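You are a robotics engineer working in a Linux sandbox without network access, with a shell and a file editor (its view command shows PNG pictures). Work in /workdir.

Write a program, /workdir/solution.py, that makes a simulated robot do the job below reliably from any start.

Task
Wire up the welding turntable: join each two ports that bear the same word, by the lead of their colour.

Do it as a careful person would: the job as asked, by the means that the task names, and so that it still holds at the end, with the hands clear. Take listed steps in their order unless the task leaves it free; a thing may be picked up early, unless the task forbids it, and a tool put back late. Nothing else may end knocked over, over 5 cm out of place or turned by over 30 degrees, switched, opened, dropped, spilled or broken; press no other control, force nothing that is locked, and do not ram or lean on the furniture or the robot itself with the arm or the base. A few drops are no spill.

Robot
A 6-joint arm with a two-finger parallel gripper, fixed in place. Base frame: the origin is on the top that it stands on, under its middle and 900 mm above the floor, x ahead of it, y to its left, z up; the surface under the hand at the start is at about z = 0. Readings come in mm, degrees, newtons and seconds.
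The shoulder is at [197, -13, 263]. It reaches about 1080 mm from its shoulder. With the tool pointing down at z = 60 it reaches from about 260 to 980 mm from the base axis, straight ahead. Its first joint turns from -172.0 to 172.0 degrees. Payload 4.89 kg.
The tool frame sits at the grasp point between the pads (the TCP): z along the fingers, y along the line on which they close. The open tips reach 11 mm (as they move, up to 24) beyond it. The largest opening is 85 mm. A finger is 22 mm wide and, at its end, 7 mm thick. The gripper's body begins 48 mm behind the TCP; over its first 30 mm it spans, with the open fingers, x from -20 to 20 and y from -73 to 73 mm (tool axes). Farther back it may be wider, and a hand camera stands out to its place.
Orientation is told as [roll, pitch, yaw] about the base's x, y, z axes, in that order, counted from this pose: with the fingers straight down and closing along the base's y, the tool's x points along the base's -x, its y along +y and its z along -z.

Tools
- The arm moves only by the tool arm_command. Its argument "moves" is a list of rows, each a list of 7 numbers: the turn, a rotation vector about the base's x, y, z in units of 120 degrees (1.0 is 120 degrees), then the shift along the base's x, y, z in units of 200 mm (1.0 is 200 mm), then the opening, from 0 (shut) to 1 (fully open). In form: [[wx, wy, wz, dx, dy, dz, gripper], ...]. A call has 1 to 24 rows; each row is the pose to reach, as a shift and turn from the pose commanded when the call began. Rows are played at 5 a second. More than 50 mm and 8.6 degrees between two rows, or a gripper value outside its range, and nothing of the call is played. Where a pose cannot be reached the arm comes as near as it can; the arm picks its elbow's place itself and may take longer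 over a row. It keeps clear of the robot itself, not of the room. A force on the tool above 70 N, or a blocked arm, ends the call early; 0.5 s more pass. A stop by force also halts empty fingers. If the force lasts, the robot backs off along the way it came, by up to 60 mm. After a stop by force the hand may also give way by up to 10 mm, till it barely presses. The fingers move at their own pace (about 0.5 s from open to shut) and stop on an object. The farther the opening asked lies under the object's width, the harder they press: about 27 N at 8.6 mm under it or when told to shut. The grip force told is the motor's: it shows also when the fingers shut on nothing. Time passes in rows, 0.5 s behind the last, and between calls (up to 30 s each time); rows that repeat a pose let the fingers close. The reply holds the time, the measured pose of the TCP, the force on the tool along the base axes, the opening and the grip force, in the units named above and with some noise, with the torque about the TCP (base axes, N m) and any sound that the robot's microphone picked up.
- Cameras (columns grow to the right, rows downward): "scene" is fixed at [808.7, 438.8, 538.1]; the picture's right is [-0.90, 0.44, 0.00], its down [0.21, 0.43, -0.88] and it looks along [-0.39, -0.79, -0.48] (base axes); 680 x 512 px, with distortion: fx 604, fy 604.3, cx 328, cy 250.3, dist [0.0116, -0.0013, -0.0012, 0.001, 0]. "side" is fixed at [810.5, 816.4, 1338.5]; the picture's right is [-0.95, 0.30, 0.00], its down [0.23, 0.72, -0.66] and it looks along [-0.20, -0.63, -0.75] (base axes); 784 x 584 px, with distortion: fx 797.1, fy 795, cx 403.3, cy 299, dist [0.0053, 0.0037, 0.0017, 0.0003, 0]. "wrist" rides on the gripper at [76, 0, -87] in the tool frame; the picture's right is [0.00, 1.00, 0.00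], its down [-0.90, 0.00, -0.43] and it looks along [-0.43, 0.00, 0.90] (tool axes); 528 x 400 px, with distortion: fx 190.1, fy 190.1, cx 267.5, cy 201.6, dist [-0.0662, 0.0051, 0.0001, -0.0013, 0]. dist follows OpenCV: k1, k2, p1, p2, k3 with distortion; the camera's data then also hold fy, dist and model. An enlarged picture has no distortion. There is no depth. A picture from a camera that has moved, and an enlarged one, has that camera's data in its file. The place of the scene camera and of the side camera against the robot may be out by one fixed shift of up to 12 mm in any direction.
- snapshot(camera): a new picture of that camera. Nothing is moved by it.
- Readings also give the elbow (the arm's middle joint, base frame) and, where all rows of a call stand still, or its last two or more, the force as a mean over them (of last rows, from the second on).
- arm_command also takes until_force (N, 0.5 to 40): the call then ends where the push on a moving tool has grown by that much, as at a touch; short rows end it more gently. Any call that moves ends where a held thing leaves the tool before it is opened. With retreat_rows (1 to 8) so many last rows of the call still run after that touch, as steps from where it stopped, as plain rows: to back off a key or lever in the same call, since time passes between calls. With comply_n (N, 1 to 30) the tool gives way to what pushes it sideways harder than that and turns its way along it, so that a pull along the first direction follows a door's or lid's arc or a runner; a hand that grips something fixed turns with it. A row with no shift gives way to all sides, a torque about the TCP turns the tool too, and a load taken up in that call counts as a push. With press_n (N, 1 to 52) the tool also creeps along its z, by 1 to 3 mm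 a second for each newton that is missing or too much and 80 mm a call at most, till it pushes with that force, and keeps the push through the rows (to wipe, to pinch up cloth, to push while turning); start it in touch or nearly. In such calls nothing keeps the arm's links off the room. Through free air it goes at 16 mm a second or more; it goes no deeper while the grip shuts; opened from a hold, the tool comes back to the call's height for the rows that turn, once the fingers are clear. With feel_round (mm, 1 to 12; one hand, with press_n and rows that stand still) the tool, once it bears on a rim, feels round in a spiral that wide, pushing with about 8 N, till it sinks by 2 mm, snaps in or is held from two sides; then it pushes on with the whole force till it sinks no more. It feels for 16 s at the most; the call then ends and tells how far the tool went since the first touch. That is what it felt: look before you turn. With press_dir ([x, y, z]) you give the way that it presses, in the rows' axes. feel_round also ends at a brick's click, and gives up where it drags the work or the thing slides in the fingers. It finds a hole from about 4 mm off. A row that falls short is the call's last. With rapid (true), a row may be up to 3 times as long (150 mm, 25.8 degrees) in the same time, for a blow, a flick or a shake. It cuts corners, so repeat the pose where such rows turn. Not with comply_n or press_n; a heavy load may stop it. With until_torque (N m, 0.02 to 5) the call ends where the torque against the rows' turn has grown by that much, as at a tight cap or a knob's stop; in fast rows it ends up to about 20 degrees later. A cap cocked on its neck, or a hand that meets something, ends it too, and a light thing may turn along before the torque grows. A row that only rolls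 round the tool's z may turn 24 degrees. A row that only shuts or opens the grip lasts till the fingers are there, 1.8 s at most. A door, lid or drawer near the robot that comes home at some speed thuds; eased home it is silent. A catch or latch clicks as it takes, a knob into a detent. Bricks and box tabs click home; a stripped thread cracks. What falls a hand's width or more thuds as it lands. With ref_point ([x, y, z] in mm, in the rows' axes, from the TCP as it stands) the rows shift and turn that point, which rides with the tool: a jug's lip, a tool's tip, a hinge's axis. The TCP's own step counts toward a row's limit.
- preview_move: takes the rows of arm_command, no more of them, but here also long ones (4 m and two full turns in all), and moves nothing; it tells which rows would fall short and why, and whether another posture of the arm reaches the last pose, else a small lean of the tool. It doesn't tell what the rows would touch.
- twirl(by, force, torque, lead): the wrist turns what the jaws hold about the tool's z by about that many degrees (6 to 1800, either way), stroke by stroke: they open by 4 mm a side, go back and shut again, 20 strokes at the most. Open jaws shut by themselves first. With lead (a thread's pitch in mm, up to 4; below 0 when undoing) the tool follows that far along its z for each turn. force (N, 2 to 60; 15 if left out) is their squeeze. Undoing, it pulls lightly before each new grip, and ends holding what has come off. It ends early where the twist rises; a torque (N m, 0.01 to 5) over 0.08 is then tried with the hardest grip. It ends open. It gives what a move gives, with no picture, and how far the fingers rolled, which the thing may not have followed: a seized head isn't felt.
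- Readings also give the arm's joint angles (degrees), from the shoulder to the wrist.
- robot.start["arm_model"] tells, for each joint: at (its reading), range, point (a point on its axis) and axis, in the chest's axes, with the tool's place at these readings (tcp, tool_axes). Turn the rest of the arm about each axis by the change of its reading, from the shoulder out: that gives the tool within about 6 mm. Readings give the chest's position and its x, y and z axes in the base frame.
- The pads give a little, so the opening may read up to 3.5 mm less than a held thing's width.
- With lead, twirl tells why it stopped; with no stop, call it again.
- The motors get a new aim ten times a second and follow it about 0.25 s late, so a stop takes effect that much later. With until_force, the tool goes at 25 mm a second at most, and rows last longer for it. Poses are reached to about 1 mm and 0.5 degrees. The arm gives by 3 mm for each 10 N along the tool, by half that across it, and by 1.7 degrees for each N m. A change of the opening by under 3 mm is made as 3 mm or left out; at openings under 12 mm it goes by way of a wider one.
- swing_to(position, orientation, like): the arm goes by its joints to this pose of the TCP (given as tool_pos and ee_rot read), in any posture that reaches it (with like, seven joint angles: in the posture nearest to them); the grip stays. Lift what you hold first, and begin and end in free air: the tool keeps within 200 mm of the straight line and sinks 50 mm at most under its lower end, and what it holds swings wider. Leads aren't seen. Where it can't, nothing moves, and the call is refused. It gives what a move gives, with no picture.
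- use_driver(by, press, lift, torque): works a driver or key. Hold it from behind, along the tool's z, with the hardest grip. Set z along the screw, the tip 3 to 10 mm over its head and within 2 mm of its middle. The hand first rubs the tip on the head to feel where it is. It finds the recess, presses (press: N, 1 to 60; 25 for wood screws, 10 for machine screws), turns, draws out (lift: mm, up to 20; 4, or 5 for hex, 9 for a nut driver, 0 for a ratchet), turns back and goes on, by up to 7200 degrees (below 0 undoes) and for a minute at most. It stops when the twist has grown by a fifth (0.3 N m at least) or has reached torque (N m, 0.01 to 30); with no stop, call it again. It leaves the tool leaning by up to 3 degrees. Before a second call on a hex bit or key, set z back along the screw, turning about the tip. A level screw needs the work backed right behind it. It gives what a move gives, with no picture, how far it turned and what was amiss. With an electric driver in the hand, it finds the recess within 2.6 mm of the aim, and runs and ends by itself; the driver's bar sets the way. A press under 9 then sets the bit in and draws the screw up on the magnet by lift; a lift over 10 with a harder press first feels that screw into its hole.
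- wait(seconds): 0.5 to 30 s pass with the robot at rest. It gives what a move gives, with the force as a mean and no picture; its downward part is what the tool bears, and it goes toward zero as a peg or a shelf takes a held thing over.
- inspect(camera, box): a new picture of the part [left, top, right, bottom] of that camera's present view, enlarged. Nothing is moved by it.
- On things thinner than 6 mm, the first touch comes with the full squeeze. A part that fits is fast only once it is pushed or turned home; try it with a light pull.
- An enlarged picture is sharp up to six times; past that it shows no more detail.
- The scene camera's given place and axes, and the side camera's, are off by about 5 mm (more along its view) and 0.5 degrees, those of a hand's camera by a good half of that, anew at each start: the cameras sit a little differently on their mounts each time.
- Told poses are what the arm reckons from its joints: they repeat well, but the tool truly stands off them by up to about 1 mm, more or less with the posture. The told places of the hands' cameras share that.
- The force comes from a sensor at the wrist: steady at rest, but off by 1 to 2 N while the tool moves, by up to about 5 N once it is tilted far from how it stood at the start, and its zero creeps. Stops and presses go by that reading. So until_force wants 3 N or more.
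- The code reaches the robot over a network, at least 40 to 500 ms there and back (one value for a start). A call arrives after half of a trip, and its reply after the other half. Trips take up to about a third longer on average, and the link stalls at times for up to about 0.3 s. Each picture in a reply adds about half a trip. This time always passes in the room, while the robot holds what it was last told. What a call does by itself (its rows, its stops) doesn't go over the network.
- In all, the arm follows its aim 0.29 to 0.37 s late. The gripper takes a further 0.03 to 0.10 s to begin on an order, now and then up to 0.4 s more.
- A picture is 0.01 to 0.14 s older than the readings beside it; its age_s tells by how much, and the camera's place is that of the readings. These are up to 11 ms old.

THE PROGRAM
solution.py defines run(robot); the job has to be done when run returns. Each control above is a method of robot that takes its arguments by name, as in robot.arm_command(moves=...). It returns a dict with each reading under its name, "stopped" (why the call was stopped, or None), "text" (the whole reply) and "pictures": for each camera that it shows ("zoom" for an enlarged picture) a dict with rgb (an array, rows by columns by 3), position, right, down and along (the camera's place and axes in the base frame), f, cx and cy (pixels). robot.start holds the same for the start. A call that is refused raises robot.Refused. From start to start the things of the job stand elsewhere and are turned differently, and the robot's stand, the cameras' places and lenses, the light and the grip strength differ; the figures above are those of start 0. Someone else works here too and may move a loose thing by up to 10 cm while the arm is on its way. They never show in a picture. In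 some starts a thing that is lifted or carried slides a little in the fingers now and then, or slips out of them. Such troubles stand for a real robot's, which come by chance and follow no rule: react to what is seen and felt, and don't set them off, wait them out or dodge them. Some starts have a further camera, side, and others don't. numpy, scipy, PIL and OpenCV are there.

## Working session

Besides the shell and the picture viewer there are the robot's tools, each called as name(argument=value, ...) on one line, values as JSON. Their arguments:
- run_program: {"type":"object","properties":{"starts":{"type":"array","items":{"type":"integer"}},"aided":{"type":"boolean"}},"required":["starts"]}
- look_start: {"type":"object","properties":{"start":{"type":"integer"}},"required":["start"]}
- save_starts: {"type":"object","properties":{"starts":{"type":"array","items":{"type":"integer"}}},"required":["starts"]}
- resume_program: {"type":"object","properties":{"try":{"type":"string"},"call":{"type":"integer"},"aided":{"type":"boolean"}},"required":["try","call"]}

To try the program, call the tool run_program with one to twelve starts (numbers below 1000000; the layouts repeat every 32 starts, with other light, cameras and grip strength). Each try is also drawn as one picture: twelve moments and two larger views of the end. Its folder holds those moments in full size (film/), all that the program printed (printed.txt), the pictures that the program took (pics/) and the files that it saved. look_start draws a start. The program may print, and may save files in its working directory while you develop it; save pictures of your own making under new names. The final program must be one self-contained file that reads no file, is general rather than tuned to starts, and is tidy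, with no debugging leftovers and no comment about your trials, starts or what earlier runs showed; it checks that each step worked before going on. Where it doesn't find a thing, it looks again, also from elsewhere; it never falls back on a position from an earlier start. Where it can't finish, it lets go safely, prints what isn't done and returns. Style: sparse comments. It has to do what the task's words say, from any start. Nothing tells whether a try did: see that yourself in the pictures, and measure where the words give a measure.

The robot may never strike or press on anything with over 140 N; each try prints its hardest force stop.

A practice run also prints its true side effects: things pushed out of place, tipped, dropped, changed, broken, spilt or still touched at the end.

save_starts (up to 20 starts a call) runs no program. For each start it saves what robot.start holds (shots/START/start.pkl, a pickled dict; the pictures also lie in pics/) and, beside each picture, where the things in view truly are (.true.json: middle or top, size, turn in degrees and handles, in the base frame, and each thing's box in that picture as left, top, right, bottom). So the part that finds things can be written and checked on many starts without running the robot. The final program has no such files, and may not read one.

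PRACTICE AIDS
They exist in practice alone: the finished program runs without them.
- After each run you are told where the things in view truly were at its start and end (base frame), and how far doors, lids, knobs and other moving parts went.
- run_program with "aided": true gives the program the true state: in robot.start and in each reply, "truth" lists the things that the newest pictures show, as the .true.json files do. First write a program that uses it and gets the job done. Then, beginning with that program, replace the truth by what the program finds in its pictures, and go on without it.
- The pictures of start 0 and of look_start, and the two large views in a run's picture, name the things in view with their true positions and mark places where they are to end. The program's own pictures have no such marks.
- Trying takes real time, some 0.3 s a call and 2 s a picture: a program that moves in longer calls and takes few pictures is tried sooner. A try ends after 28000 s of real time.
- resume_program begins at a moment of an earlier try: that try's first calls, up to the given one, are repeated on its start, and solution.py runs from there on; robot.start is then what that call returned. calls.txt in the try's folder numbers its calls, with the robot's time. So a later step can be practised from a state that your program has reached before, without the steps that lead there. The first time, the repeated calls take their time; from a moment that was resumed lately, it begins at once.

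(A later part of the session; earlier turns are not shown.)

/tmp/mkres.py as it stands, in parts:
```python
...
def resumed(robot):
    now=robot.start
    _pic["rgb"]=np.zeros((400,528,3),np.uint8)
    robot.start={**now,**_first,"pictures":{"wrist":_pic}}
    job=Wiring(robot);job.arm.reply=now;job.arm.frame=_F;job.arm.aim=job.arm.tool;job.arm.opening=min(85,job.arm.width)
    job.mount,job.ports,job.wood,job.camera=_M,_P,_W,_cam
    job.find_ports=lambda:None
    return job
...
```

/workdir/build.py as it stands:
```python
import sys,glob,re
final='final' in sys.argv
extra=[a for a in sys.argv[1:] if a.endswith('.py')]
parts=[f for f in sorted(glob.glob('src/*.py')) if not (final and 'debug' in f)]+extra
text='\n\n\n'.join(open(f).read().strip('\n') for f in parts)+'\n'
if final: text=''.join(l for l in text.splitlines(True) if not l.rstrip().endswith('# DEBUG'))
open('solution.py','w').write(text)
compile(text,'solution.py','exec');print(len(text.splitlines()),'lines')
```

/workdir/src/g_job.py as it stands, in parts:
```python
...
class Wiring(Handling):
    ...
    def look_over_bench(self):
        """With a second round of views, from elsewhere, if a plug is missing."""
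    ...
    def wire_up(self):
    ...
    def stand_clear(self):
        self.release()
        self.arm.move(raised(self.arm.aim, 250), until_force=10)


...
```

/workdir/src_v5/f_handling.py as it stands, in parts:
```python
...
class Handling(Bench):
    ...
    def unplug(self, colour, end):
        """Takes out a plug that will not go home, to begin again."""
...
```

```bash
cd /workdir && cat src/d_bench.py src/e_grasp.py src/e_order.py
```

```text
# Finding the ports

class Bench:
    """The arm with its hand camera, and the ports that it has found."""

    def __init__(self, robot):
        self.robot, self.arm = robot, Arm(robot)
        self.mount, self.wood, self.ports = np.eye(4), None, None
        self.camera = inv(self.arm.tool) @ View(robot.start["pictures"]["wrist"]).told

    def look(self, camera="wrist"):
        picture = self.robot.snapshot(camera=camera)["pictures"][camera]
        mount = self.mount if camera == "wrist" else np.eye(4)
        return View(picture, self.arm.frame, mount, self.wood if camera == "wrist" else None)

    def zoom(self, points):
        """An enlarged picture from the hand that holds these points."""
        lens = View(self.robot.start["pictures"]["wrist"], wood=WOOD)
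        lens.told = self.arm.tool @ self.camera
        lens.place(np.eye(4), self.mount)
        pixels, size = lens.project(points), np.array(lens.rgb.shape[1::-1])
        half = np.clip(np.ptp(pixels, axis=0) / 2, size / 12, size / 2)
        middle = np.clip((pixels.min(0) + pixels.max(0)) / 2, half, size - half)
        box = np.r_[middle - half, middle + half].round().astype(int).tolist()
        picture = self.robot.inspect(camera="wrist", box=box)["pictures"]["zoom"]
        return View(picture, self.arm.frame, self.mount, self.wood)

    def viewpoint(self, eye, azimuth, lean=0.0):
        axes = hand(azimuth, lean)
        return pose(eye - axes @ self.camera[:3, 3], axes)

    def circle_to(self, target):
        """Goes round the robot's own foot, high above the bench."""
        arm = self.arm
        height = max(arm.aim[2, 3], target[2, 3], 330)
        ends = [(arm.frame @ p)[:3, 3] - arm.shoulder for p in (arm.aim, target)]
        bearings = [np.degrees(np.arctan2(end[1], end[0])) for end in ends]
        stops = [raised(arm.aim, height)]
        axes = [p[:3, :3] for p in arm.route(arm.aim, target, 45)]
        for share in (0.25, 0.5, 0.75):
            radius = np.interp(share, (0, 1), [norm(end[:2]) for end in ends])
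            place = arm.shoulder + turn("z", np.interp(share, (0, 1), bearings)) @ X * radius
            stop = pose([*apply(inv(arm.frame), place)[:2], height], axes[int(share * len(axes))])
            stops.append(stop)
        return arm.move(*stops, raised(target, height), target, rest=1)

    def views_of_the_room(self):
        pictures = self.robot.start["pictures"]
        fixed = [camera for camera in ("scene", "side") if camera in pictures]
        for camera in (*fixed, "wrist"):
            yield View(pictures[camera])
        for bearing, side in product((0, -35, 35, -70, 70), (110, -110)):
            eye = turn("z", bearing) @ (520, 0, 440)
            self.circle_to(self.viewpoint(eye, bearing + side, 20))
            for camera in (*fixed, "wrist"):
                yield self.look(camera)

    def find_ports(self):
        arm = self.arm
        for view in self.views_of_the_room():
            frame = panel_frame(view)
            if frame is not None:
                arm.set_frame(frame)
                if self.centre_on_panel() and self.measure_ports():
                    return
                arm.set_frame(np.eye(4))
        raise Unfinished("the ports were not found")

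    def centre_on_panel(self):
        for _ in range(3):
            self.circle_to(self.viewpoint((250, 0, 290), 0, 25))
            change = panel_frame(self.look())
            trace("centre", None if change is None else (change[:2, 3].round(1), round(heading(change), 1)))  # DEBUG
            if change is None:
                return False
            self.arm.set_frame(self.arm.frame @ change)
            if norm(change[:3, 3]) < 70:
                return True
        return False

    def measure_ports(self):
        """Views from both sides of the hand also show how its camera is mounted."""
        views, cameras = [], []
        for shift in (0, 35):
            for x, y, z, azimuth, lean in ((170, -150, 160, 0, 35), (170, 0, 160, 0, 35),
                                           (170, 160, 160, 0, 35), (150, 150, 210, 80, 0),
                                           (130, 130, 210, 180, -35), (130, -130, 210, 180, -35)):
                self.arm.travel(self.viewpoint((x + shift, y, z + shift), azimuth, lean))
                views.append(self.look())
                cameras.append(inv(self.arm.frame @ self.arm.tool) @ views[-1].told)
            self.camera = mean_pose(cameras)
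            trace("camera", show(self.camera), np.std(cameras, 0)[:3, 3].round(2))  # DEBUG
            fit = fit_ports(views, self.arm.frame)
            if fit is not None:
                frame, self.mount, self.ports = fit
                self.arm.set_frame(frame)
                top = lattice(range(40, 200, 4), range(-200, 200, 4), [0])
                self.wood = np.median(views[-1].sample(views[-1].project(top)), 0)
                return True
        return False
# Choosing a grasp

OVER_LEADS = 7.0
SWEEP = 13.0


def hand_hull(opening):
    """Points on the outside of the gripper and its camera, in the tool frame."""
    gap = opening / 2
    outline = np.array([(11, gap, TIP), (11, gap + 7, TIP), (11, gap + 7, 18.1), (8, gap + 14, 18),
                        (8, gap + 14, -6), (14, gap + 33, -18), (14, gap + 33, -34),
                        (14, 66, -65), (14, 66, -85)])
    side = np.concatenate([np.linspace(a, b, 4) for a, b in zip(outline, outline[1:])])
    fingers = [side * (x, y, 1) for x in (-1, 0, 1) for y in (-1, 1)]
    palm = lattice((-19.5, 19.5), (-30, -15, 0, 15, 30), (-28, -48, -68))
    wrist = [turn("z", angle) @ (38, 0, -88) for angle in range(0, 360, 30)]
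    camera = lattice((-55, 62, 99), (-17, 0, 17), (-84, -128))
    return np.concatenate([*fingers, palm, wrist, camera])


def is_clear(heights, points):
    tops = heights[cells(points)]
    return not ((tops > 0) & (points[:, 2] < tops)).any()


def grip_pose(cable_side, lean, back, depth):
    """The tool in the plug's frame, leaning over the cord, its tips that deep past the axis."""
    axes = hand(180, lean) if cable_side else hand(0, -lean)
    return pose(np.array([-back, 0, -depth]) - TIP * axes[:, 2], axes)


def levelled(plug):
    """The same place and axis, with the plug's y level."""
    across = unit(np.cross(Z, plug[:3, 0]))
    return pose(plug[:3, 3], np.array([plug[:3, 0], across, np.cross(plug[:3, 0], across)]).T)


def room_at_panel(held):
    """How far the hand stays off the panel with the plug home."""
    hull = apply(at_port(PORT_HEIGHT * Z) @ inv(held), hand_hull(2 * FLAT))
    return hull[hull[:, 2] < BOX_HEIGHT, 0].min()


def can_fit(arm, held, port, margin=1.5):
    return room_at_panel(held) > margin and arm.reaches(at_port(port, -3) @ inv(held))


def can_insert(arm, tool, held, port, end):
    """The hand fits and reaches there, and turns the way that does not wind up the cord."""
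    sense = 1 if end else -1
    natural = sense * ((sense * (180 - heading(tool @ held)) + 70) % 360 - 70)
    return can_fit(arm, held, port) and abs(arm.swing(tool, at_port(port) @ inv(held)) - natural) < 90


@dataclass
class Grasp:
    """With a sweep, the fingers first push the plug that far clear of a lead beside it."""
    tool: np.ndarray
    held: np.ndarray
    opening: float
    inserts: bool
    cost: float
    sweep: float = 0.0


def across(tool):
    return unit(tool[:3, 1] * (1, 1, 0))


def lowest(tool, opening):
    return apply(tool, hand_hull(opening))[:, 2].min()


def crowding_cost(survey, colour, tool, opening, sweep=0.0):
    """Grows with the leads in the air that the fingers go down through and sweep."""
    patch = lattice(np.linspace(-12, 12, 7), np.linspace(-1, 1, 19) * (opening / 2 + 8), [TIP])
    columns = apply(tool, patch) * (1, 1, 0) + np.outer((3, 15, 30), Z)[:, None]
    low, *high = survey.crowding(columns, colour).mean(1)
    if sweep:
        low = survey.crowding(columns[:1] + sweep * across(tool), colour).mean() + low / 10
    return (10 if lowest(tool, opening) > OVER_LEADS - 1 else 60) * low + 15 * max(high)


def grasps(arm, survey, heights, colour, plug, end):
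    """The ways to take this plug, best first."""
    plug, found = levelled(plug), []
    port = survey.ports[colour][end]
    leans = ((8, 18, 0.0), (0, 21, 0.3), (21, 14.5, 0.2), (26, 14.5, 0.7), (0, 15, 0.0),
             (0, 7, 0.8), (0, 27, 0.8), (-15, 15, 0.5))
    for opening, floor, price in ((29, 0.8, 0.0), (23, 0.5, 0.4), (20, 0.3, 1.2), (23, 6.2, 2.0)):
        hull = hand_hull(opening)
        for cable_side, (lean, back, extra), roll in product(
                (True, False), leans, (0, -7, 7, -12, 12, -16, 16, -20, 20)):
            rolled = plug @ nudge([0, 0, 0, roll, 0, 0])
            room = lowest(rolled @ grip_pose(cable_side, lean, back, 0), opening) - floor
            depth = min(6.0, room / np.cos(np.radians(roll)))
            grip = grip_pose(cable_side, lean, back, depth)
            tool = rolled @ grip
            if depth < 0.8 or not is_clear(heights, apply(tool, hull)) or not arm.may_reach(tool):
                continue
            inserts = depth > 1.5 and back < 25 and can_insert(arm, tool, inv(grip), port, end)
            cost = price + extra + abs(roll) / 25 + max(0, 3 - depth) / 2 + 3 * (not inserts)
            for sweep in (0, -SWEEP, SWEEP) if floor == 0.5 and roll == 0 else (0,):
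                if is_clear(heights, apply(tool, hull) + sweep * across(tool)):
                    more = crowding_cost(survey, colour, tool, opening, sweep) + 0.5 * bool(sweep)
                    found.append(Grasp(tool, inv(grip), opening, inserts, cost + more, sweep))
    return sorted(found, key=lambda grasp: grasp.cost)


def cord_grasps(arm, survey, colour, plug):
    """The ways to take this plug by its collar or by the cord in line with it, best first."""
    plug, heights, hull = levelled(plug), survey.heights(plug), hand_hull(17)
    found = []
    for cord in (plug @ pose(-(NECK + 13) * X), *survey.cord_poses(colour)):
        offset = inv(plug) @ cord
        astray = abs(offset[0, 3] + TAIL) / 25 + abs(offset[1, 3]) / 12 + 2 * abs(offset[1, 0])
        astray += 10 * survey.in_loop(cord[:3, 3], 12)
        if astray > 20 or cord[0, 3] > survey.edge - 10:
            continue
        ways = []
        for side, lean, roll in product((0, 180), (0, -20, 20), (0, -8, 8)):
            axes = hand(heading(cord) + side, lean, roll)
            tool = pose(cord[:3, 3] * (1, 1, 0) - TIP * axes[:, 2], axes)
            tool = shifted(tool, Z * (0.6 - lowest(tool, 17)))
            if arm.may_reach(tool) and is_clear(heights, apply(tool, hull)):
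                cost = astray + crowding_cost(survey, colour, tool, 17) + abs(roll) / 8 + abs(lean) / 20
                ways.append(Grasp(tool, inv(tool) @ plug, 17, False, cost))
        found += sorted(ways, key=lambda grasp: grasp.cost)[:1]
    return sorted(found, key=lambda grasp: grasp.cost)
# Choosing the order of the leads

def loop_clearance(ports, point):
    """How far a point lies outside the loop that a lead will make between these ports."""
    radius, centre = (ports[1][1] - ports[0][1]) / 2, (ports[0][1] + ports[1][1]) / 2
    straight = TAIL + (CORD - np.pi * radius) / 2
    return np.hypot(max(0, point[0] - straight), point[1] - centre) - radius


def lead_cost(ports, places, colour, first, finished):
    """The trouble to be expected with a lead that is begun at this end, after the finished ones."""
    pair, sense = ports[colour], -1 if first else 1
    anchor = pair[first] * (1, 1, 0) + (TAIL, 0, FLAT)
    offset = places[colour, 1 - first] - anchor
    trailed = anchor + offset * min(1, CORD / norm(offset))
    # A cord that is pushed instead of pulled throws its other plug about.
    cost = max(0, 230 - sense * offset[1]) / 5 + max(0, abs(trailed[1]) - 300) / 15
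    for place, port in ((places[colour, first], pair[first]), (trailed, pair[1 - first])):
        for other in finished:
            covered = np.interp(loop_clearance(ports[other], place), (-15, 10, 45), (1, 0.7, 0))
            cost += covered * np.interp(place[0], (60, 110, 170), (18, 8, 6))
            way = np.linspace(place, (place[0], port[1], FLAT), 12)
            if min(loop_clearance(ports[other], point) for point in way) < 10:
                cost += np.interp(place[0], (50, 180), (4, 1))
    return cost


def order_regrets(ports, places):
    """For each end of a lead not yet begun: how much worse it is to begin there than at the best."""
    fresh = frozenset(c for c in COLOURS if (c, 0) in places and (c, 1) in places)

    @cache
    def begin(colour, first, left):
        rest = left - {colour}
        later = min((begin(c, end, rest) for c in rest for end in (0, 1)), default=0)
        # Other things being equal, inner leads go first.
        lane = (places[colour, 0][0] + places[colour, 1][0]) * len(rest) / 60
        return lead_cost(ports, places, colour, first, set(COLOURS) - left) + lane + later

    costs = {(colour, end): begin(colour, end, fresh) for colour in fresh for end in (0, 1)}
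    return {key: cost - min(costs.values()) for key, cost in costs.items()}
```

```bash
cd /workdir && cat src/f_handling.py
```

```text
# Handling one plug

CARRY_HEIGHT = 78.0
SKIM_HEIGHT = 26.0


class Handling(Bench):

    def __init__(self, robot):
        super().__init__(robot)
        self.survey, self.unsure = None, set()

    def measure_lying(self, colour, guess):
        view = self.zoom(apply(guess, lattice((-58, 18), (-32, 32), (0, 12))))
        sight = self.survey.nearest_view(guess[:3, 3]).eye - guess[:3, 3]
        guesses = [(shifted(guess, sight * rise / sight[2]), 4) for rise in (0, 5, 11, 18, 26)]
        plug, share = best_fit(view, colour, guesses, (4, 4, 2, 12, 5, 8), 0.65)
        trace("lying", show(plug), round(share, 2), "guess", show(guess))  # DEBUG
        if share < 0.35:
            return None
        self.survey.views.append(view)
        return shifted(plug, Z * max(0, FLAT - middle_of(plug)[2]))

    def measure_held(self, colour, held):
        """The plug's pose in the tool frame, or None where it is not held."""
        if not 10 < self.arm.width < 18:
            return None
        view = self.zoom(apply(self.arm.tool @ held, lattice((-44, 8), (-14, 14), (-9, 11))))
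        tool = inv(self.arm.frame) @ view.told @ inv(self.camera)
        slips = ((0, 0), (5, 0), (-5, 0), (0, 12), (0, -12), (10, 0), (-10, 0), (0, 25), (0, -25))
        guesses = [(tool @ held @ nudge([slide, 0, 0, 0, pitch, 0]), 4) for slide, pitch in slips]
        plug, share = best_fit(view, colour, [(tool @ held, 1.5), *guesses], (4, 1, 2, 8, 6, 1.5), 0.72, tool)
        trace("held", show(inv(tool @ held) @ plug), round(share, 2))  # DEBUG
        if share < 0.45:
            return None
        plug = inv(tool) @ plug
        side = unit(np.cross(held[:3, 2], plug[:3, 0]))
        return pose(plug[:3, 3], np.array([plug[:3, 0], side, np.cross(plug[:3, 0], side)]).T)

    def measure_seat(self, colour, end):
        """How far a plug stands off its port and how it leans, from close by, or None."""
        home = at_port(self.ports[colour][end])
        self.arm.move(self.viewpoint((25, home[1, 3], 210), 180), rest=1)
        view = self.zoom(apply(home, lattice((-50, 5), (-14, 14), (-9, 11))))
        guesses = [(home @ pose(-gap * X), 2.5) for gap in (0, 3, self.survey.gaps[colour, end])]
        plug, share = best_fit(view, colour, guesses, (2, 1.5, 0.7, 12, 2, 4), 0.7)
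        trace("seat", colour, end, show(inv(home) @ plug), round(share, 2))  # DEBUG
        if share < 0.45:
            return None
        return middle_of(plug)[0] - BODY / 2, abs(wrap(heading(plug) - 180))

    def go_down(self, grasp, tries):
        """Lowers the open fingers. One that lands on a lead steps off it for the next try.

        Returns how far they stay short, or None where they met something higher than a lead.
        """
        arm, tool, sweep = self.arm, grasp.tool, grasp.sweep
        over = Z * max(0, OVER_LEADS - lowest(tool, grasp.opening))
        zero = arm.torque
        for _ in range(tries):
            if sweep:
                arm.move(shifted(tool, over), until_force=6)
                if arm.tool[2, 3] > tool[2, 3] + over[2] + 2:
                    return None
                tool = shifted(tool, sweep * across(tool))
                arm.move(shifted(tool, over), until_force=8)
            arm.move(tool, rest=1, until_force=6)
            short = arm.tool[2, 3] - tool[2, 3]
            if short < 2:
                return 0
            if short > over[2] + 2:
                return None
            sweep = -SWEEP * np.sign((arm.torque - zero) @ np.cross(across(tool), Z))
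            trace("blocked", round(short, 1), (arm.torque - zero).round(3), sweep * across(tool).round(1))  # DEBUG
        return short

    def take(self, grasp):
        """Returns the grasp that the fingers have on the plug, or None."""
        arm = self.arm
        arm.opening = grasp.opening
        above = shifted(grasp.tool, 75 * Z)
        if abs(arm.swing(arm.aim, above)) > 30:
            arrived = arm.travel(above)
        else:
            arrived = arm.move(above, rest=1, until_force=10)
        short = self.go_down(grasp, 2) if arrived else None
        if short is None:
            return None
        if short:
            # A shallow hold is enough to move the plug to a better place.
            arm.move(shifted(arm.aim, 0.7 * Z), pace=3)
            tool = shifted(grasp.tool, (short + 0.7) * Z)
            grasp = replace(grasp, tool=tool, held=inv(tool) @ grasp.tool @ grasp.held, inserts=False)
        arm.grip(0)
        if 12 < arm.width < 16.8:
            return grasp
        self.let_go()
        return None

    def back_out(self, colour, grasp):
        """Draws the pin from under a lead that lies across it."""
        arm = self.arm
        low = shifted(arm.aim, (grasp.tool[2, 3] + OVER_LEADS + 2 - arm.aim[2, 3]) * Z)
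        back = -(PIN[colour] + 12) * levelled(low @ grasp.held)[:3, 0]
        trace("back out", back.round())  # DEBUG
        arm.move(low, shifted(low, back), until_force=6)

    def lift(self, held, height=CARRY_HEIGHT):
        arm = self.arm
        return arm.move(raised(arm.aim @ held, height) @ inv(held), rest=1, until_force=6)

    def let_go(self):
        self.arm.grip(26)
        self.arm.withdraw()

    def carry(self, plug, held):
        """Away from the panel first, and only then round."""
        arm = self.arm
        away = shifted(arm.aim, X * max(0, 85 - middle_of(arm.aim @ held)[0]))
        return arm.move(away, plug @ inv(held), rest=1, until_force=6)

    def anchor(self, colour, end):
        """Where the cord leaves its other plug, if that is in its port."""
        if self.survey.gaps[colour, 1 - end] is None:
            return None
        return self.ports[colour][1 - end] + TAIL * X

    def would_hook(self, colour, end, plug):
        """Whether the cord runs under a loop and the plug would be carried back over one."""
        survey = self.survey
        way = np.linspace(middle_of(plug), self.ports[colour][end] + TAIL * X, 40)
        return (survey.in_loop(survey.leads[colour]).sum() > 60 and survey.in_loop(way).any()
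                and not survey.in_loop(way[0]))

    def go_round_loops(self, colour, end, held):
        """Draws the cord out from under the loops, low and round their front."""
        arm, survey, anchor = self.arm, self.survey, self.anchor(colour, end)
        now, port = arm.aim @ held, self.ports[colour][end]
        tail, middle = apply(now, -TAIL * X), middle_of(now)
        swept = np.abs(GRID[0, :, 1] - (tail[1] + port[1]) / 2) < abs(tail[1] - port[1]) / 2 + 60
        front = max(tail[0], GRID[(survey.loops[:, swept] < 40).any(1), 0, 0].max(initial=0))
        path = []
        for x in np.linspace(tail[0], front, 5)[1:]:
            y = tail[1]
            if anchor is not None:
                length = max(CORD - 45, norm((tail - anchor)[:2]))
                room = np.sqrt(max(0, length ** 2 - (x - anchor[0]) ** 2))
                y = np.clip(y, anchor[1] - room, anchor[1] + room)
            path.append(shifted(arm.aim, (x - tail[0], y - tail[1], 0)))
        path.append(shifted(arm.aim, (front - tail[0], port[1] - middle[1], 0)))
        trace("round", tail.round(), front, port[1].round())  # DEBUG
        return arm.move(*path, until_force=6)

    def free_spot(self, colour, end, held):
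        """A place nearby, clear of things, leads and loops, and within the length of the cord."""
        arm, survey, anchor = self.arm, self.survey, self.anchor(colour, end)
        now, sense = arm.aim @ held, 1 if end else -1
        slack = max(0, norm(held[:3, 3]) - 55)
        room = np.array([lattice(range(-50, 30, 5), range(-25, 26, 5), [0]) * wide + z * Z
                         for wide, z in product((1, 1.6), (-4.4, 8, 22))])
        hull, spots = hand_hull(26), []
        for x, dy, more in product(range(90, int(survey.edge) - 50, 15), range(-180, 181, 15),
                                   (-15, 0, 15, 30)):
            spot = pose((x, now[1, 3] + dy, FLAT), turn("z", sense * (90 + more)))
            tool = spot @ inv(held)
            if anchor is not None and norm(apply(spot, -TAIL * X) - anchor) > CORD - 50:
                continue
            if (arm.reaches(tool) and abs(arm.swing(arm.aim, tool)) < 150
                    and is_clear(survey.fixed, np.r_[apply(spot, room[3]), apply(tool, hull)])):
                way = (tool - arm.aim)[:3, 3] * (1, 1, 0)
                # A cord that is held far from its plug can only pull it.
                askew = norm(way - min(0, way @ now[:3, 0]) * now[:3, 0])
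                looped = (survey.in_loop(apply(spot, room[0]), 10).mean()
                          + survey.in_loop(np.linspace(arm.aim[:3, 3], tool[:3, 3], 20), 5).mean())
                crowded = survey.crowding(apply(spot, room), colour).mean()
                doubled = 0 if anchor is None else max(0, 110 - sense * (spot[1, 3] - anchor[1]))
                spots.append((80 * crowded + 25 * looped + doubled / 12 + abs(norm(way) - 50) / 60
                              + askew * slack / 2000 + abs(more) / 100, spot))
        spot = min(spots, key=lambda s: s[0], default=(0, levelled(now)))[1]
        return shifted(spot, Z * (now[2, 3] - spot[2, 3]))

    def put_down(self, colour, end, held):
        arm = self.arm
        spot = self.free_spot(colour, end, held)
        trace("put down", show(spot))  # DEBUG
        self.carry(spot, held)
        drop = min(lowest(arm.aim, 2 * FLAT) - 0.8, middle_of(arm.aim @ held)[2] - FLAT - 0.3)
        arm.move(shifted(arm.aim, -drop * Z), until_force=6)
        self.let_go()

    def push_home(self, colour, held):
        """Pushes in short steps, giving way sideways. Returns whether the plug snapped in."""
        arm = self.arm
        home = shifted(arm.aim, -X * (arm.aim @ held)[0, 3])
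        slip = np.clip(room_at_panel(held) - 1.5, 1, 8)
        zero, gap, stalls, snapped = arm.force, (arm.aim - home)[0, 3], 0, False
        while stalls < 3 and gap > -slip and not snapped:
            arm.move(shifted(home, (gap - 6.5 - stalls) * X), pace=3, rest=1)
            last, gap = gap, (arm.tool - home)[0, 3]
            snapped = any(sound in arm.reply["text"] for sound in ("snap", "click"))
            stalls = stalls + 1 if last - gap < 0.7 else 0
            if gap < PIN[colour] - 2:
                home = shifted(home, 0.12 * (arm.force - zero) * (0, 1, 1))
        if snapped:
            arm.move(shifted(home, (gap - 5) * X), pace=3, rest=1)
        arm.move(shifted(arm.aim, X * (arm.tool - arm.aim)[0, 3]), pace=3)
        trace("pushed", colour, snapped, round(gap, 1))  # DEBUG
        return snapped

    def insert(self, colour, end, held):
        """Returns whether the plug was left in its port."""
        arm, port = self.arm, self.ports[colour][end]
        before = port + (PIN[colour] + 18) * X
        over = at_port(before + (CARRY_HEIGHT - port[2]) * Z, 20)
        if self.lift(held) and self.carry(over, held):
            for offset in ((0, 0), (0, 1.5), (0, -1.5), (1.5, 0), (-1.5, 0)):
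                arm.move(at_port(before, 8) @ inv(held), rest=1, until_force=10)
                found = self.measure_held(colour, held)
                if found is None or not can_fit(arm, found, port, 0):
                    break
                held, target = found, port + (0, *offset)
                approach = [at_port(target, PIN[colour] + gap) @ inv(held) for gap in (10, 3)]
                if not arm.move(*approach, rest=2, until_force=10):
                    continue
                if not self.push_home(colour, held):
                    self.unsure.add((colour, end))
                    found = self.measure_held(colour, held)
                    held = held if found is None else found
                    if (arm.tool @ held)[0, 3] > PIN[colour] / 2:
                        back = X * (before - (arm.aim @ held)[:3, 3])
                        arm.move(shifted(arm.aim, back), pace=5, until_force=30)
                        continue
                self.let_go()
                return True
        self.set_aside(colour, end, held)
        return False

    def take_in_port(self, colour, end, back):
        """Grips a plug in its port that far behind its front. Returns how it is held, or None."""
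        arm, port = self.arm, self.ports[colour][end]
        gap = max(0, self.survey.gaps[colour, end])
        grips = [grip_pose(cable_side, lean, back, 7)
                 for lean, cable_side in product((0, 12, 24), (True, False))]
        grip = next((g for g in grips if can_fit(arm, inv(g), port)), grips[-1])
        arm.opening = 22
        if arm.travel(drooping(colour, port, gap) @ grip):
            arm.grip(0)
            if 5 < arm.width < 17:
                arm.move(at_port(port, gap) @ grip, pace=3, rest=1)
                return inv(grip)
        return None

    def pull_out(self, colour, end, held):
        if self.arm.move(shifted(self.arm.aim, (PIN[colour] + 15) * X), pace=5, until_force=30):
            self.set_aside(colour, end, held)
        else:
            self.let_go()

    def press_home(self, colour, end):
        """Takes a plug that is part way in by its collar, so that it cannot slip, and pushes."""
        trace("== press", colour, end, self.survey.gaps[colour, end])  # DEBUG
        held = self.take_in_port(colour, end, NECK + 12.5)
        if (held is None or self.push_home(colour, held)
                or (self.arm.tool @ held)[0, 3] < PIN[colour] / 2):
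            self.let_go()
        else:
            self.pull_out(colour, end, held)

    def unplug(self, colour, end):
        """Takes out a plug that will not go home, to begin again."""
        trace("== unplug", colour, end, self.survey.gaps[colour, end])  # DEBUG
        held = self.take_in_port(colour, end, 22)
        if held is None:
            self.let_go()
        else:
            self.pull_out(colour, end, held)

    def set_aside(self, colour, end, held):
        self.lift(held)
        self.put_down(colour, end, held)

    def tug(self, colour, end, grasp):
        """Draws a plug to a free spot by its cord. Returns whether the cord was taken."""
        arm = self.arm
        trace("== tug", colour, end, show(grasp.tool), round(grasp.cost, 1))  # DEBUG
        arm.opening = grasp.opening
        if not arm.travel(shifted(grasp.tool, 60 * Z)) or self.go_down(grasp, 1) != 0:
            return False
        arm.grip(0)
        if not 1.5 < arm.width < 10:
            self.let_go()
            return False
        hanging = (arm.aim @ grasp.held)[0, 3] > self.survey.edge
        arm.move(shifted(arm.aim, (-25, 0, 80) if hanging else 12 * Z), until_force=6)
        self.put_down(colour, end, grasp.held)
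        return True

    def roll_out(self, plug):
        """Rolls a plug away from the panel under the shut fingers. Returns whether it was tried."""
        arm, middle = self.arm, middle_of(plug)
        tip = np.array([max(15, middle[0] - 8), middle[1], middle[2] + FLAT + 8])
        for azimuth, lean in ((0, 10), (180, -10), (0, 22), (180, -22)):
            axes = hand(azimuth, lean)
            tool = pose(tip - TIP * axes[:, 2], axes)
            if arm.reaches(tool) and is_clear(self.survey.fixed, apply(tool, hand_hull(0))):
                trace("== roll", show(plug), azimuth, lean)  # DEBUG
                arm.opening = 0
                if arm.travel(tool):
                    arm.move(shifted(tool, -14 * Z), pace=3, until_force=4)
                    run = middle[0] - tip[0] + 10
                    stroke = (2 * run, 0, -run * np.tan(np.radians(abs(lean))))
                    pressed = shifted(arm.aim, -1.5 * Z)
                    arm.move(pressed, shifted(pressed, stroke), pace=3, until_force=10)
                arm.withdraw()
                return True
        return False

    def draw_out(self, colour, end, plug, attempt):
        """Shifts a plug that cannot be taken where it lies."""
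        ways = cord_grasps(self.arm, self.survey, colour, plug)
        handy = ways and ways[0].cost < 6 and attempt % 3 != 1
        if not handy and 14 < middle_of(plug)[0] < 42 and attempt % 3 < 2 and self.roll_out(plug):
            return
        first = attempt // 3 % max(1, len(ways))
        for grasp in ways[first:first + 2]:
            if self.tug(colour, end, grasp):
                return

    def release(self):
        """Lowers whatever may still be held till it touches, and opens."""
        arm = self.arm
        if arm.opening == 0 and arm.width > 1.5:
            arm.move(shifted(arm.aim, (2 - lowest(arm.aim, arm.width)) * Z), until_force=4)
            self.let_go()
```

```bash
cd /workdir && cat src/g_job.py src/z_debug.py
```

```text
# The job

SEATED = 2.2
AWKWARD = 9.0
STEPS = 60
SIDES = ("left", "right")


class Wiring(Handling):

    def __init__(self, robot):
        super().__init__(robot)
        self.undone = list(product(COLOURS, (0, 1)))
        self.setbacks = dict.fromkeys(self.undone, 0)
        self.presses = dict.fromkeys(self.undone, 0)

    def look_over_bench(self):
        """With a second round of views, from elsewhere, if a plug is missing."""
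        views = []
        for x, row in ((100, (-230, 0, 190)), (175, (-310, -110, 110, 250))):
            for y in sorted(row, reverse=bool(self.arm.aim[1, 3] > 0)):
                self.arm.travel(self.viewpoint((x, y, 360), 180))
                views.append(self.zoom(lattice((-15, 320), (y - 230, y + 230), [0])))
            self.survey = survey = Survey(views, self.ports)
            if sum(map(len, survey.loose.values())) == list(survey.gaps.values()).count(None):
                break
        self.undone = [key for key, gap in survey.gaps.items() if gap is None or gap > SEATED]
        if not self.undone:
            self.check_seats()

    def check_seats(self):
        """A pull on a cord can ease a plug out by less than shows from high up."""
        places = {key: self.ports[key[0]][key[1]][1] for key in self.survey.gaps}
        seats = {key: self.measure_seat(*key) for key in sorted(places, key=places.get)}
        self.unsure |= {key for key, seat in seats.items() if seat is None or seat[1] > 4}
        gaps = {key: seat[0] for key, seat in seats.items() if seat is not None}
        line = siegelslopes(list(gaps.values()), [places[key] for key in gaps]) if len(gaps) > 4 else (0, 0)
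        for key, gap in gaps.items():
            gap -= np.clip(np.polyval(line, places[key]), -1.5, 1.0)
            self.survey.gaps[key] = gap
            if gap > 0.6:
                self.unsure.add(key)
            if gap > 1.2:
                self.undone.append(key)

    def open_ends(self):
        """The plug that is to go into each open port, and whether it is in sight."""
        survey = self.survey
        for colour, plugs in survey.loose.items():
            free = survey.free_ends(colour)
            ends = free if len(free) == len(plugs) else [int(heading(p) > 0) for p in plugs]
            for plug, end in zip(plugs, ends):
                yield (colour, end), (plug, True)
            for end in set(free) - set(ends):
                plug = survey.cord_end(colour)
                if plug is not None:
                    yield (colour, end), (plug, False)

    def options(self):
        """For each open port: what it costs to serve it next, its plug, and a grasp if one will do."""
        survey, plugs = self.survey, dict(self.open_ends())
        places = {key: middle_of(plug) for key, (plug, _) in plugs.items()}
        regrets = order_regrets(self.ports, places)
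        for (colour, end), (plug, seen) in plugs.items():
            setbacks = self.setbacks[colour, end]
            covered = survey.in_loop(apply(plug, lattice((-28, -8), (-16, 16), [0])), 2).any()
            limit = (AWKWARD, np.inf, 0)[setbacks % 3] if not covered or setbacks > 3 else 0
            ways = grasps(self.arm, survey, survey.heights(plug), colour, plug, end) if seen else []
            grasp = ways[0] if ways and ways[0].cost < limit else None
            cost = 2 * setbacks + (grasp.cost if grasp else AWKWARD) + 20 * (not seen)
            if (colour, end) in regrets:
                cost = AWKWARD + 4 + regrets[colour, end] + cost / 2
            trace("   option", colour, end, round(cost, 1), grasp and (round(float(grasp.cost), 1), bool(grasp.inserts)), "covered" * bool(covered))  # DEBUG
            if setbacks < 18:
                yield cost, colour, end, plug, grasp

    def plug_in(self, colour, end, seen, grasp):
        """Returns whether the plug got into its port."""
        arm, survey = self.arm, self.survey
        trace("== take", colour, end)  # DEBUG
        arm.opening = grasp.opening
        if not arm.travel(shifted(grasp.tool, 75 * Z)):
            return False
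        plug = self.measure_lying(colour, seen)
        ways = [] if plug is None else grasps(arm, survey, survey.heights(seen), colour, plug, end)
        if not ways:
            return False
        grasp = ways[self.setbacks[colour, end] // 2 % len(ways)]
        trace("grasp", show(inv(plug) @ grasp.tool), grasp.opening, grasp.inserts, round(grasp.cost, 1), grasp.sweep)  # DEBUG
        hooks = self.would_hook(colour, end, plug)
        grasp = self.take(grasp)
        if grasp is None:
            return False
        if survey.pin_covered(colour, plug):
            self.back_out(colour, grasp)
        if not self.lift(grasp.held, CARRY_HEIGHT if grasp.inserts and not hooks else SKIM_HEIGHT):
            self.back_out(colour, grasp)
            self.put_down(colour, end, grasp.held)
            return False
        held = self.measure_held(colour, grasp.held)
        if (held is not None and grasp.inserts
                and can_insert(arm, arm.aim, held, self.ports[colour][end], end)
                and (not hooks or self.go_round_loops(colour, end, held))):
            return self.insert(colour, end, held)
        self.put_down(colour, end, grasp.held if held is None else held)
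        return False

    def reseat(self, key):
        """Presses a plug home; after two presses in vain, takes it out."""
        self.presses[key] += 1
        self.unsure.discard(key)
        if self.presses[key] % 3 == 0:
            seat = self.measure_seat(*key)
            if seat is None or seat[0] > SEATED:
                self.unplug(*key)
                return
        self.press_home(*key)

    def step(self):
        """Does the next thing. Returns False once nothing is left to try."""
        for key, gap in self.survey.gaps.items():
            allowed = 8 if key in self.undone else 2 if key in self.unsure else 0
            if gap is not None and self.presses[key] < allowed:
                self.reseat(key)
                return True
        options = list(self.options())
        if not options:
            return False
        _, colour, end, plug, grasp = min(options, key=lambda option: option[0])
        if grasp is None:
            self.draw_out(colour, end, plug, self.setbacks[colour, end])
        if grasp is None or not self.plug_in(colour, end, plug, grasp):
            self.setbacks[colour, end] += 1
        return True

    def wire_up(self):
        self.find_ports()
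        faults = 0
        for left in range(STEPS, -1, -1):
            try:
                self.look_over_bench()
                if not left or not self.step():
                    return
            except (self.robot.Refused, ValueError, IndexError, cv2.error) as fault:
                print("A step failed:", fault)
                self.release()
                faults += 1
                if faults == 4:
                    raise Unfinished("too many steps failed") from fault

    def stand_clear(self):
        self.release()
        self.arm.move(raised(self.arm.aim, 250), until_force=10)


def run(robot):
    job = Wiring(robot)
    try:
        job.wire_up()
    except (Unfinished, robot.Refused) as trouble:
        print("Stopped:", trouble)
    job.stand_clear()
    for colour, end in job.undone:
        print(f"Not done: the {SIDES[end]} {colour} port has no plug home in it.")
    print("setbacks", {k: v for k, v in job.setbacks.items() if v}, "presses", sum(job.presses.values()), "gaps", min(job.survey.gaps.values(), key=lambda g: g or 0), max(job.survey.gaps.values(), key=lambda g: g or 0))  # DEBUG
import pickle as _pickle, time as _time
_T0 = _time.time()
_STD = ('time_s','tool_pos','ee_rot','ft_force','torque','gripper_width','gripper_force','joint angles','elbow','chest position','chest axes',"joints allow a turn about the tool's z of", "mean force")
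_LOG = []
def trace(*a):
    _LOG.append(" ".join(str(x) for x in a))
    open("trace.txt", "a").write(_LOG[-1] + "\n")
def trace_move(arm, options):
    r = arm.reply
    extra = [x[:110] for x in r['text'].split('\n') if x.split(':')[0] not in _STD]
    az, tilt = azimuth_and_tilt(arm.aim)
    trace("   t%.0f" % r['time_s'], arm.aim[:3, 3].round(1), "az%.0f" % wrap(az), tilt[:2].round(), "err", (arm.tool - arm.aim)[:3, 3].round(1), "F", arm.force.round(1), "T", arm.torque.round(2), "w", arm.width, "j7 %.0f" % r['joint angles'][-1], options or "", extra or "")
def dump(name, thing):
    _pickle.dump(thing, open(name + ".pkl", "wb"))
def show(T):
    return "%s %s" % (T[:3, 3].round(1), Rotation.from_matrix(T[:3, :3]).as_euler('xyz', degrees=True).round(1))
np.set_printoptions(suppress=True, linewidth=200)
```

```bash
cd /workdir && cat /tmp/mkres.py; tail -5 runs/025_start127/calls.txt | cut -c1-200; ls runs/025_start127 | head; ls /tmp/*.py | head -50
```

```text
# mkres.py run body.py : builds solution.py that resumes with the run's calibration
exec(open('/tmp/lib.py').read())
run=sys.argv[1];F,M,P,wood=calib('runs/'+run);s=int(run.split('start')[-1])
st=pickle.load(open('shots/%d/start.pkl'%(s%32),'rb'))
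first={k:st[k] for k in('arm_model','chest position','tool_pos','ee_rot','gripper_width')}
w=load('runs/%s/pics/000_wrist'%run)
txt='''
import json
_F=np.array(%r);_M=np.array(%r);_P={k:[np.array(p) for p in v] for k,v in %r.items()};_W=np.array(%r);_first=%r;_pic=%r;_cam=np.array(%r)
def resumed(robot):
    now=robot.start
    _pic["rgb"]=np.zeros((400,528,3),np.uint8)
    robot.start={**now,**_first,"pictures":{"wrist":_pic}}
    job=Wiring(robot);job.arm.reply=now;job.arm.frame=_F;job.arm.aim=job.arm.tool;job.arm.opening=min(85,job.arm.width)
    job.mount,job.ports,job.wood,job.camera=_M,_P,_W,_cam
    job.find_ports=lambda:None
    return job
'''
pic=json.load(open('runs/%s/pics/000_wrist.json'%run))
l=[x for x in open('runs/%s/trace.txt'%run) if x.startswith('camera')][0];n=[float(x) for x in re.findall(r'-?\d+\.?\d*',l)]
cam=pose(n[:3],turn('xyz',n[3:6]))
J=lambda o:json.loads(json.dumps(o,default=lambda a:np.asarray(a).tolist()))
open('/tmp/res.py','w').write(txt%(F.tolist(),M.tolist(),J(P),wood.tolist(),J(first),pic,cam.tolist())+open(sys.argv[2]).read())
os.system('python3 build.py /tmp/res.py')
304 729.9 s arm_command
305 730.1 s inspect
306 731.8 s arm_command
307 732.0 s inspect
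308 738.1 s arm_command
calls.txt
film
film.png
pics
printed.txt
solution.py
trace.txt
/tmp/c.py
/tmp/c27.py
/tmp/cal.py
/tmp/chart.py
/tmp/d23.py
/tmp/g.py
/tmp/lay.py
/tmp/lib.py
/tmp/mkres.py
/tmp/mont.py
/tmp/p.py
/tmp/pics.py
/tmp/plan.py
/tmp/q.py
/tmp/res.py
/tmp/t1.py
/tmp/t2.py
/tmp/t3.py
/tmp/t4.py
/tmp/t5.py
/tmp/t6.py
/tmp/t7.py
/tmp/top.py
/tmp/truth.py
```

View /workdir/runs/025_start125/film.png

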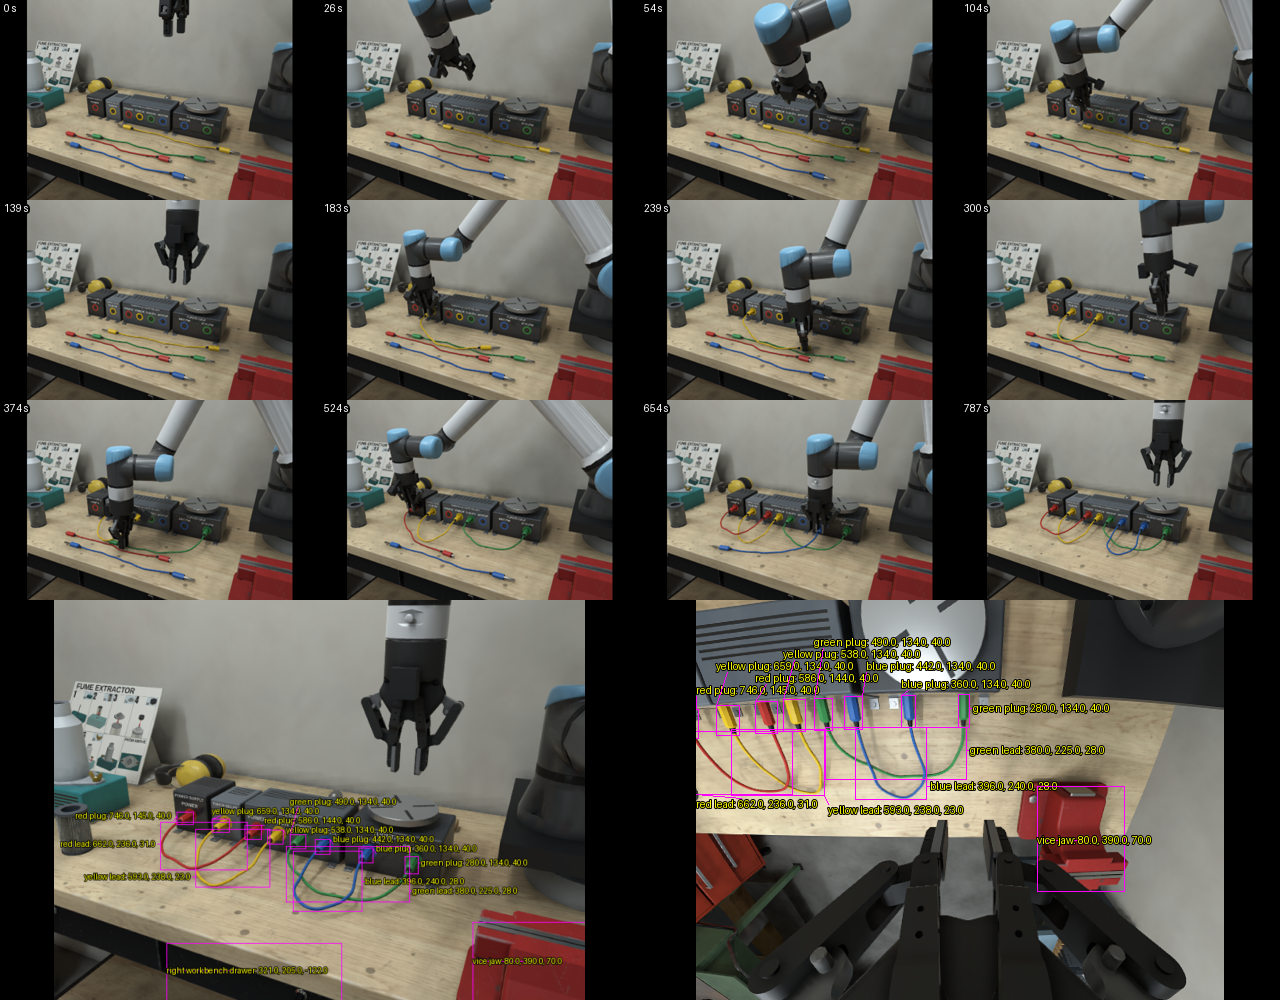

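```bash
cd /workdir && cat > /tmp/body_unplug.py <<'E'
def run(robot):
    job = resumed(robot)
    def plugs():
        r = robot.snapshot(camera="scene")
        print([(t.get("name"), t.get("middle")) for t in r["truth"] if "plug" in str(t.get("name"))] or r["truth"][:3])
    plugs()
    job.look_over_bench()
    job.unplug("blue", 1)
    job.look_over_bench()
    job.unplug("red", 0)
    plugs()
    job.wire_up()
    job.stand_clear()
    plugs()
    print(job.undone, job.setbacks)
E
python3 /tmp/mkres.py 025_start125 /tmp/body_unplug.py; tail -2 runs/025_start125/calls.txt
```

```text
1586 lines
323 781.0 s inspect
324 787.1 s arm_command
```

resume_program(try="025_start125", call=324, aided=true)

```text
start 125: the program ran to its end; ended at 1310 s after 217 calls; force stops 0; side effects: none; picture: runs/026_start125/film.png
truly, at the start (base frame, mm): red lead middle [544.0, 298.0, 3.0]; red plug middle [723.0, 299.0, 7.0], turned -90.0 degrees; red plug middle [365.0, 296.0, 7.0], turned -90.0 degrees; yellow lead middle [389.0, 170.0, 3.0]; yellow plug middle [578.0, 168.0, 7.0], turned -91.0 degrees; yellow plug middle [200.0, 173.0, 7.0], turned -91.0 degrees; blue lead middle [478.0, 351.0, 3.0]; blue plug middle [667.0, 349.0, 7.0], turned -90.0 degrees; blue plug middle [289.0, 352.0, 7.0], turned -90.0 degrees; green lead middle [449.0, 262.0, 3.0]; green plug middle [637.0, 274.0, 7.0], turned -86.0 degrees; green plug middle [260.0, 250.0, 7.0], turned -86.0 degrees; vice jaw middle [80.0, 390.0, 70.0], slid to 0.0 (shut 0.0, open 80.0)
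truly, at the end (base frame, mm): red lead middle [661.0, 235.0, 31.0]; red plug middle [746.0, 144.0, 40.0], turned 180.0 degrees; red plug middle [586.0, 144.0, 40.0], turned 179.0 degrees; yellow lead middle [593.0, 238.0, 23.0]; yellow plug middle [659.0, 134.0, 40.0], turned -180.0 degrees; yellow plug middle [538.0, 134.0, 40.0], turned 170.0 degrees; blue lead middle [400.0, 240.0, 28.0]; blue plug middle [442.0, 134.0, 40.0], turned -180.0 degrees; blue plug middle [360.0, 134.0, 40.0], turned 0.0 degrees; green lead middle [381.0, 225.0, 25.0]; green plug middle [490.0, 134.0, 40.0], turned -180.0 degrees; green plug middle [280.0, 134.0, 40.0], turned 0.0 degrees; vice jaw middle [80.0, 390.0, 70.0], slid to 0.0 (shut 0.0, open 80.0); vice screw bar middle [80.0, 465.0, 46.0], turned to -0.0 degrees (shut 0.0, open 200.0); right workbench drawer middle [321.0, 205.0, -122.0], slid to 0.0 (shut 0.0, open 415.0)
truly, parts that move: vice jaw slides from 0 (shut) to 80 (open) mm: 0 at the start, 0 to 0 on the way, 0 at the end; right workbench drawer slides from 0 (shut) to 415 (open) mm: 0 at the start, 0 to 0 on the way, 0 at the end; left workbench drawer slides from 0 (shut) to 415 (open) mm: 0 at the start, 0 to 0 on the way, 0 at the end; vice screw bar turns from 0 (shut) to 200 (open) degrees: -0 at the start, -0 to -0 on the way, -0 at the end
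[('red plug', None), ('red plug', None), ('yellow plug', None), ('yellow plug', None), ('blue plug', None), ('blue plug', None), ('green plug', None), ('green plug', None)]
[('red plug', None), ('red plug', None), ('yellow plug', None), ('yellow plug', None), ('blue plug', None), ('blue plug', None), ('green plug', None), ('green plug', None)]
[('red plug', None), ('red plug', None), ('yellow plug', None), ('yellow plug', None), ('blue plug', None), ('blue plug', None), ('green plug', None), ('green plug', None)]
[] {('red', 0): 0, ('red', 1): 0, ('yellow', 0): 0, ('yellow', 1): 0, ('green', 0): 0, ('green', 1): 0, ('blue', 0): 0, ('blue', 1): 3}
```

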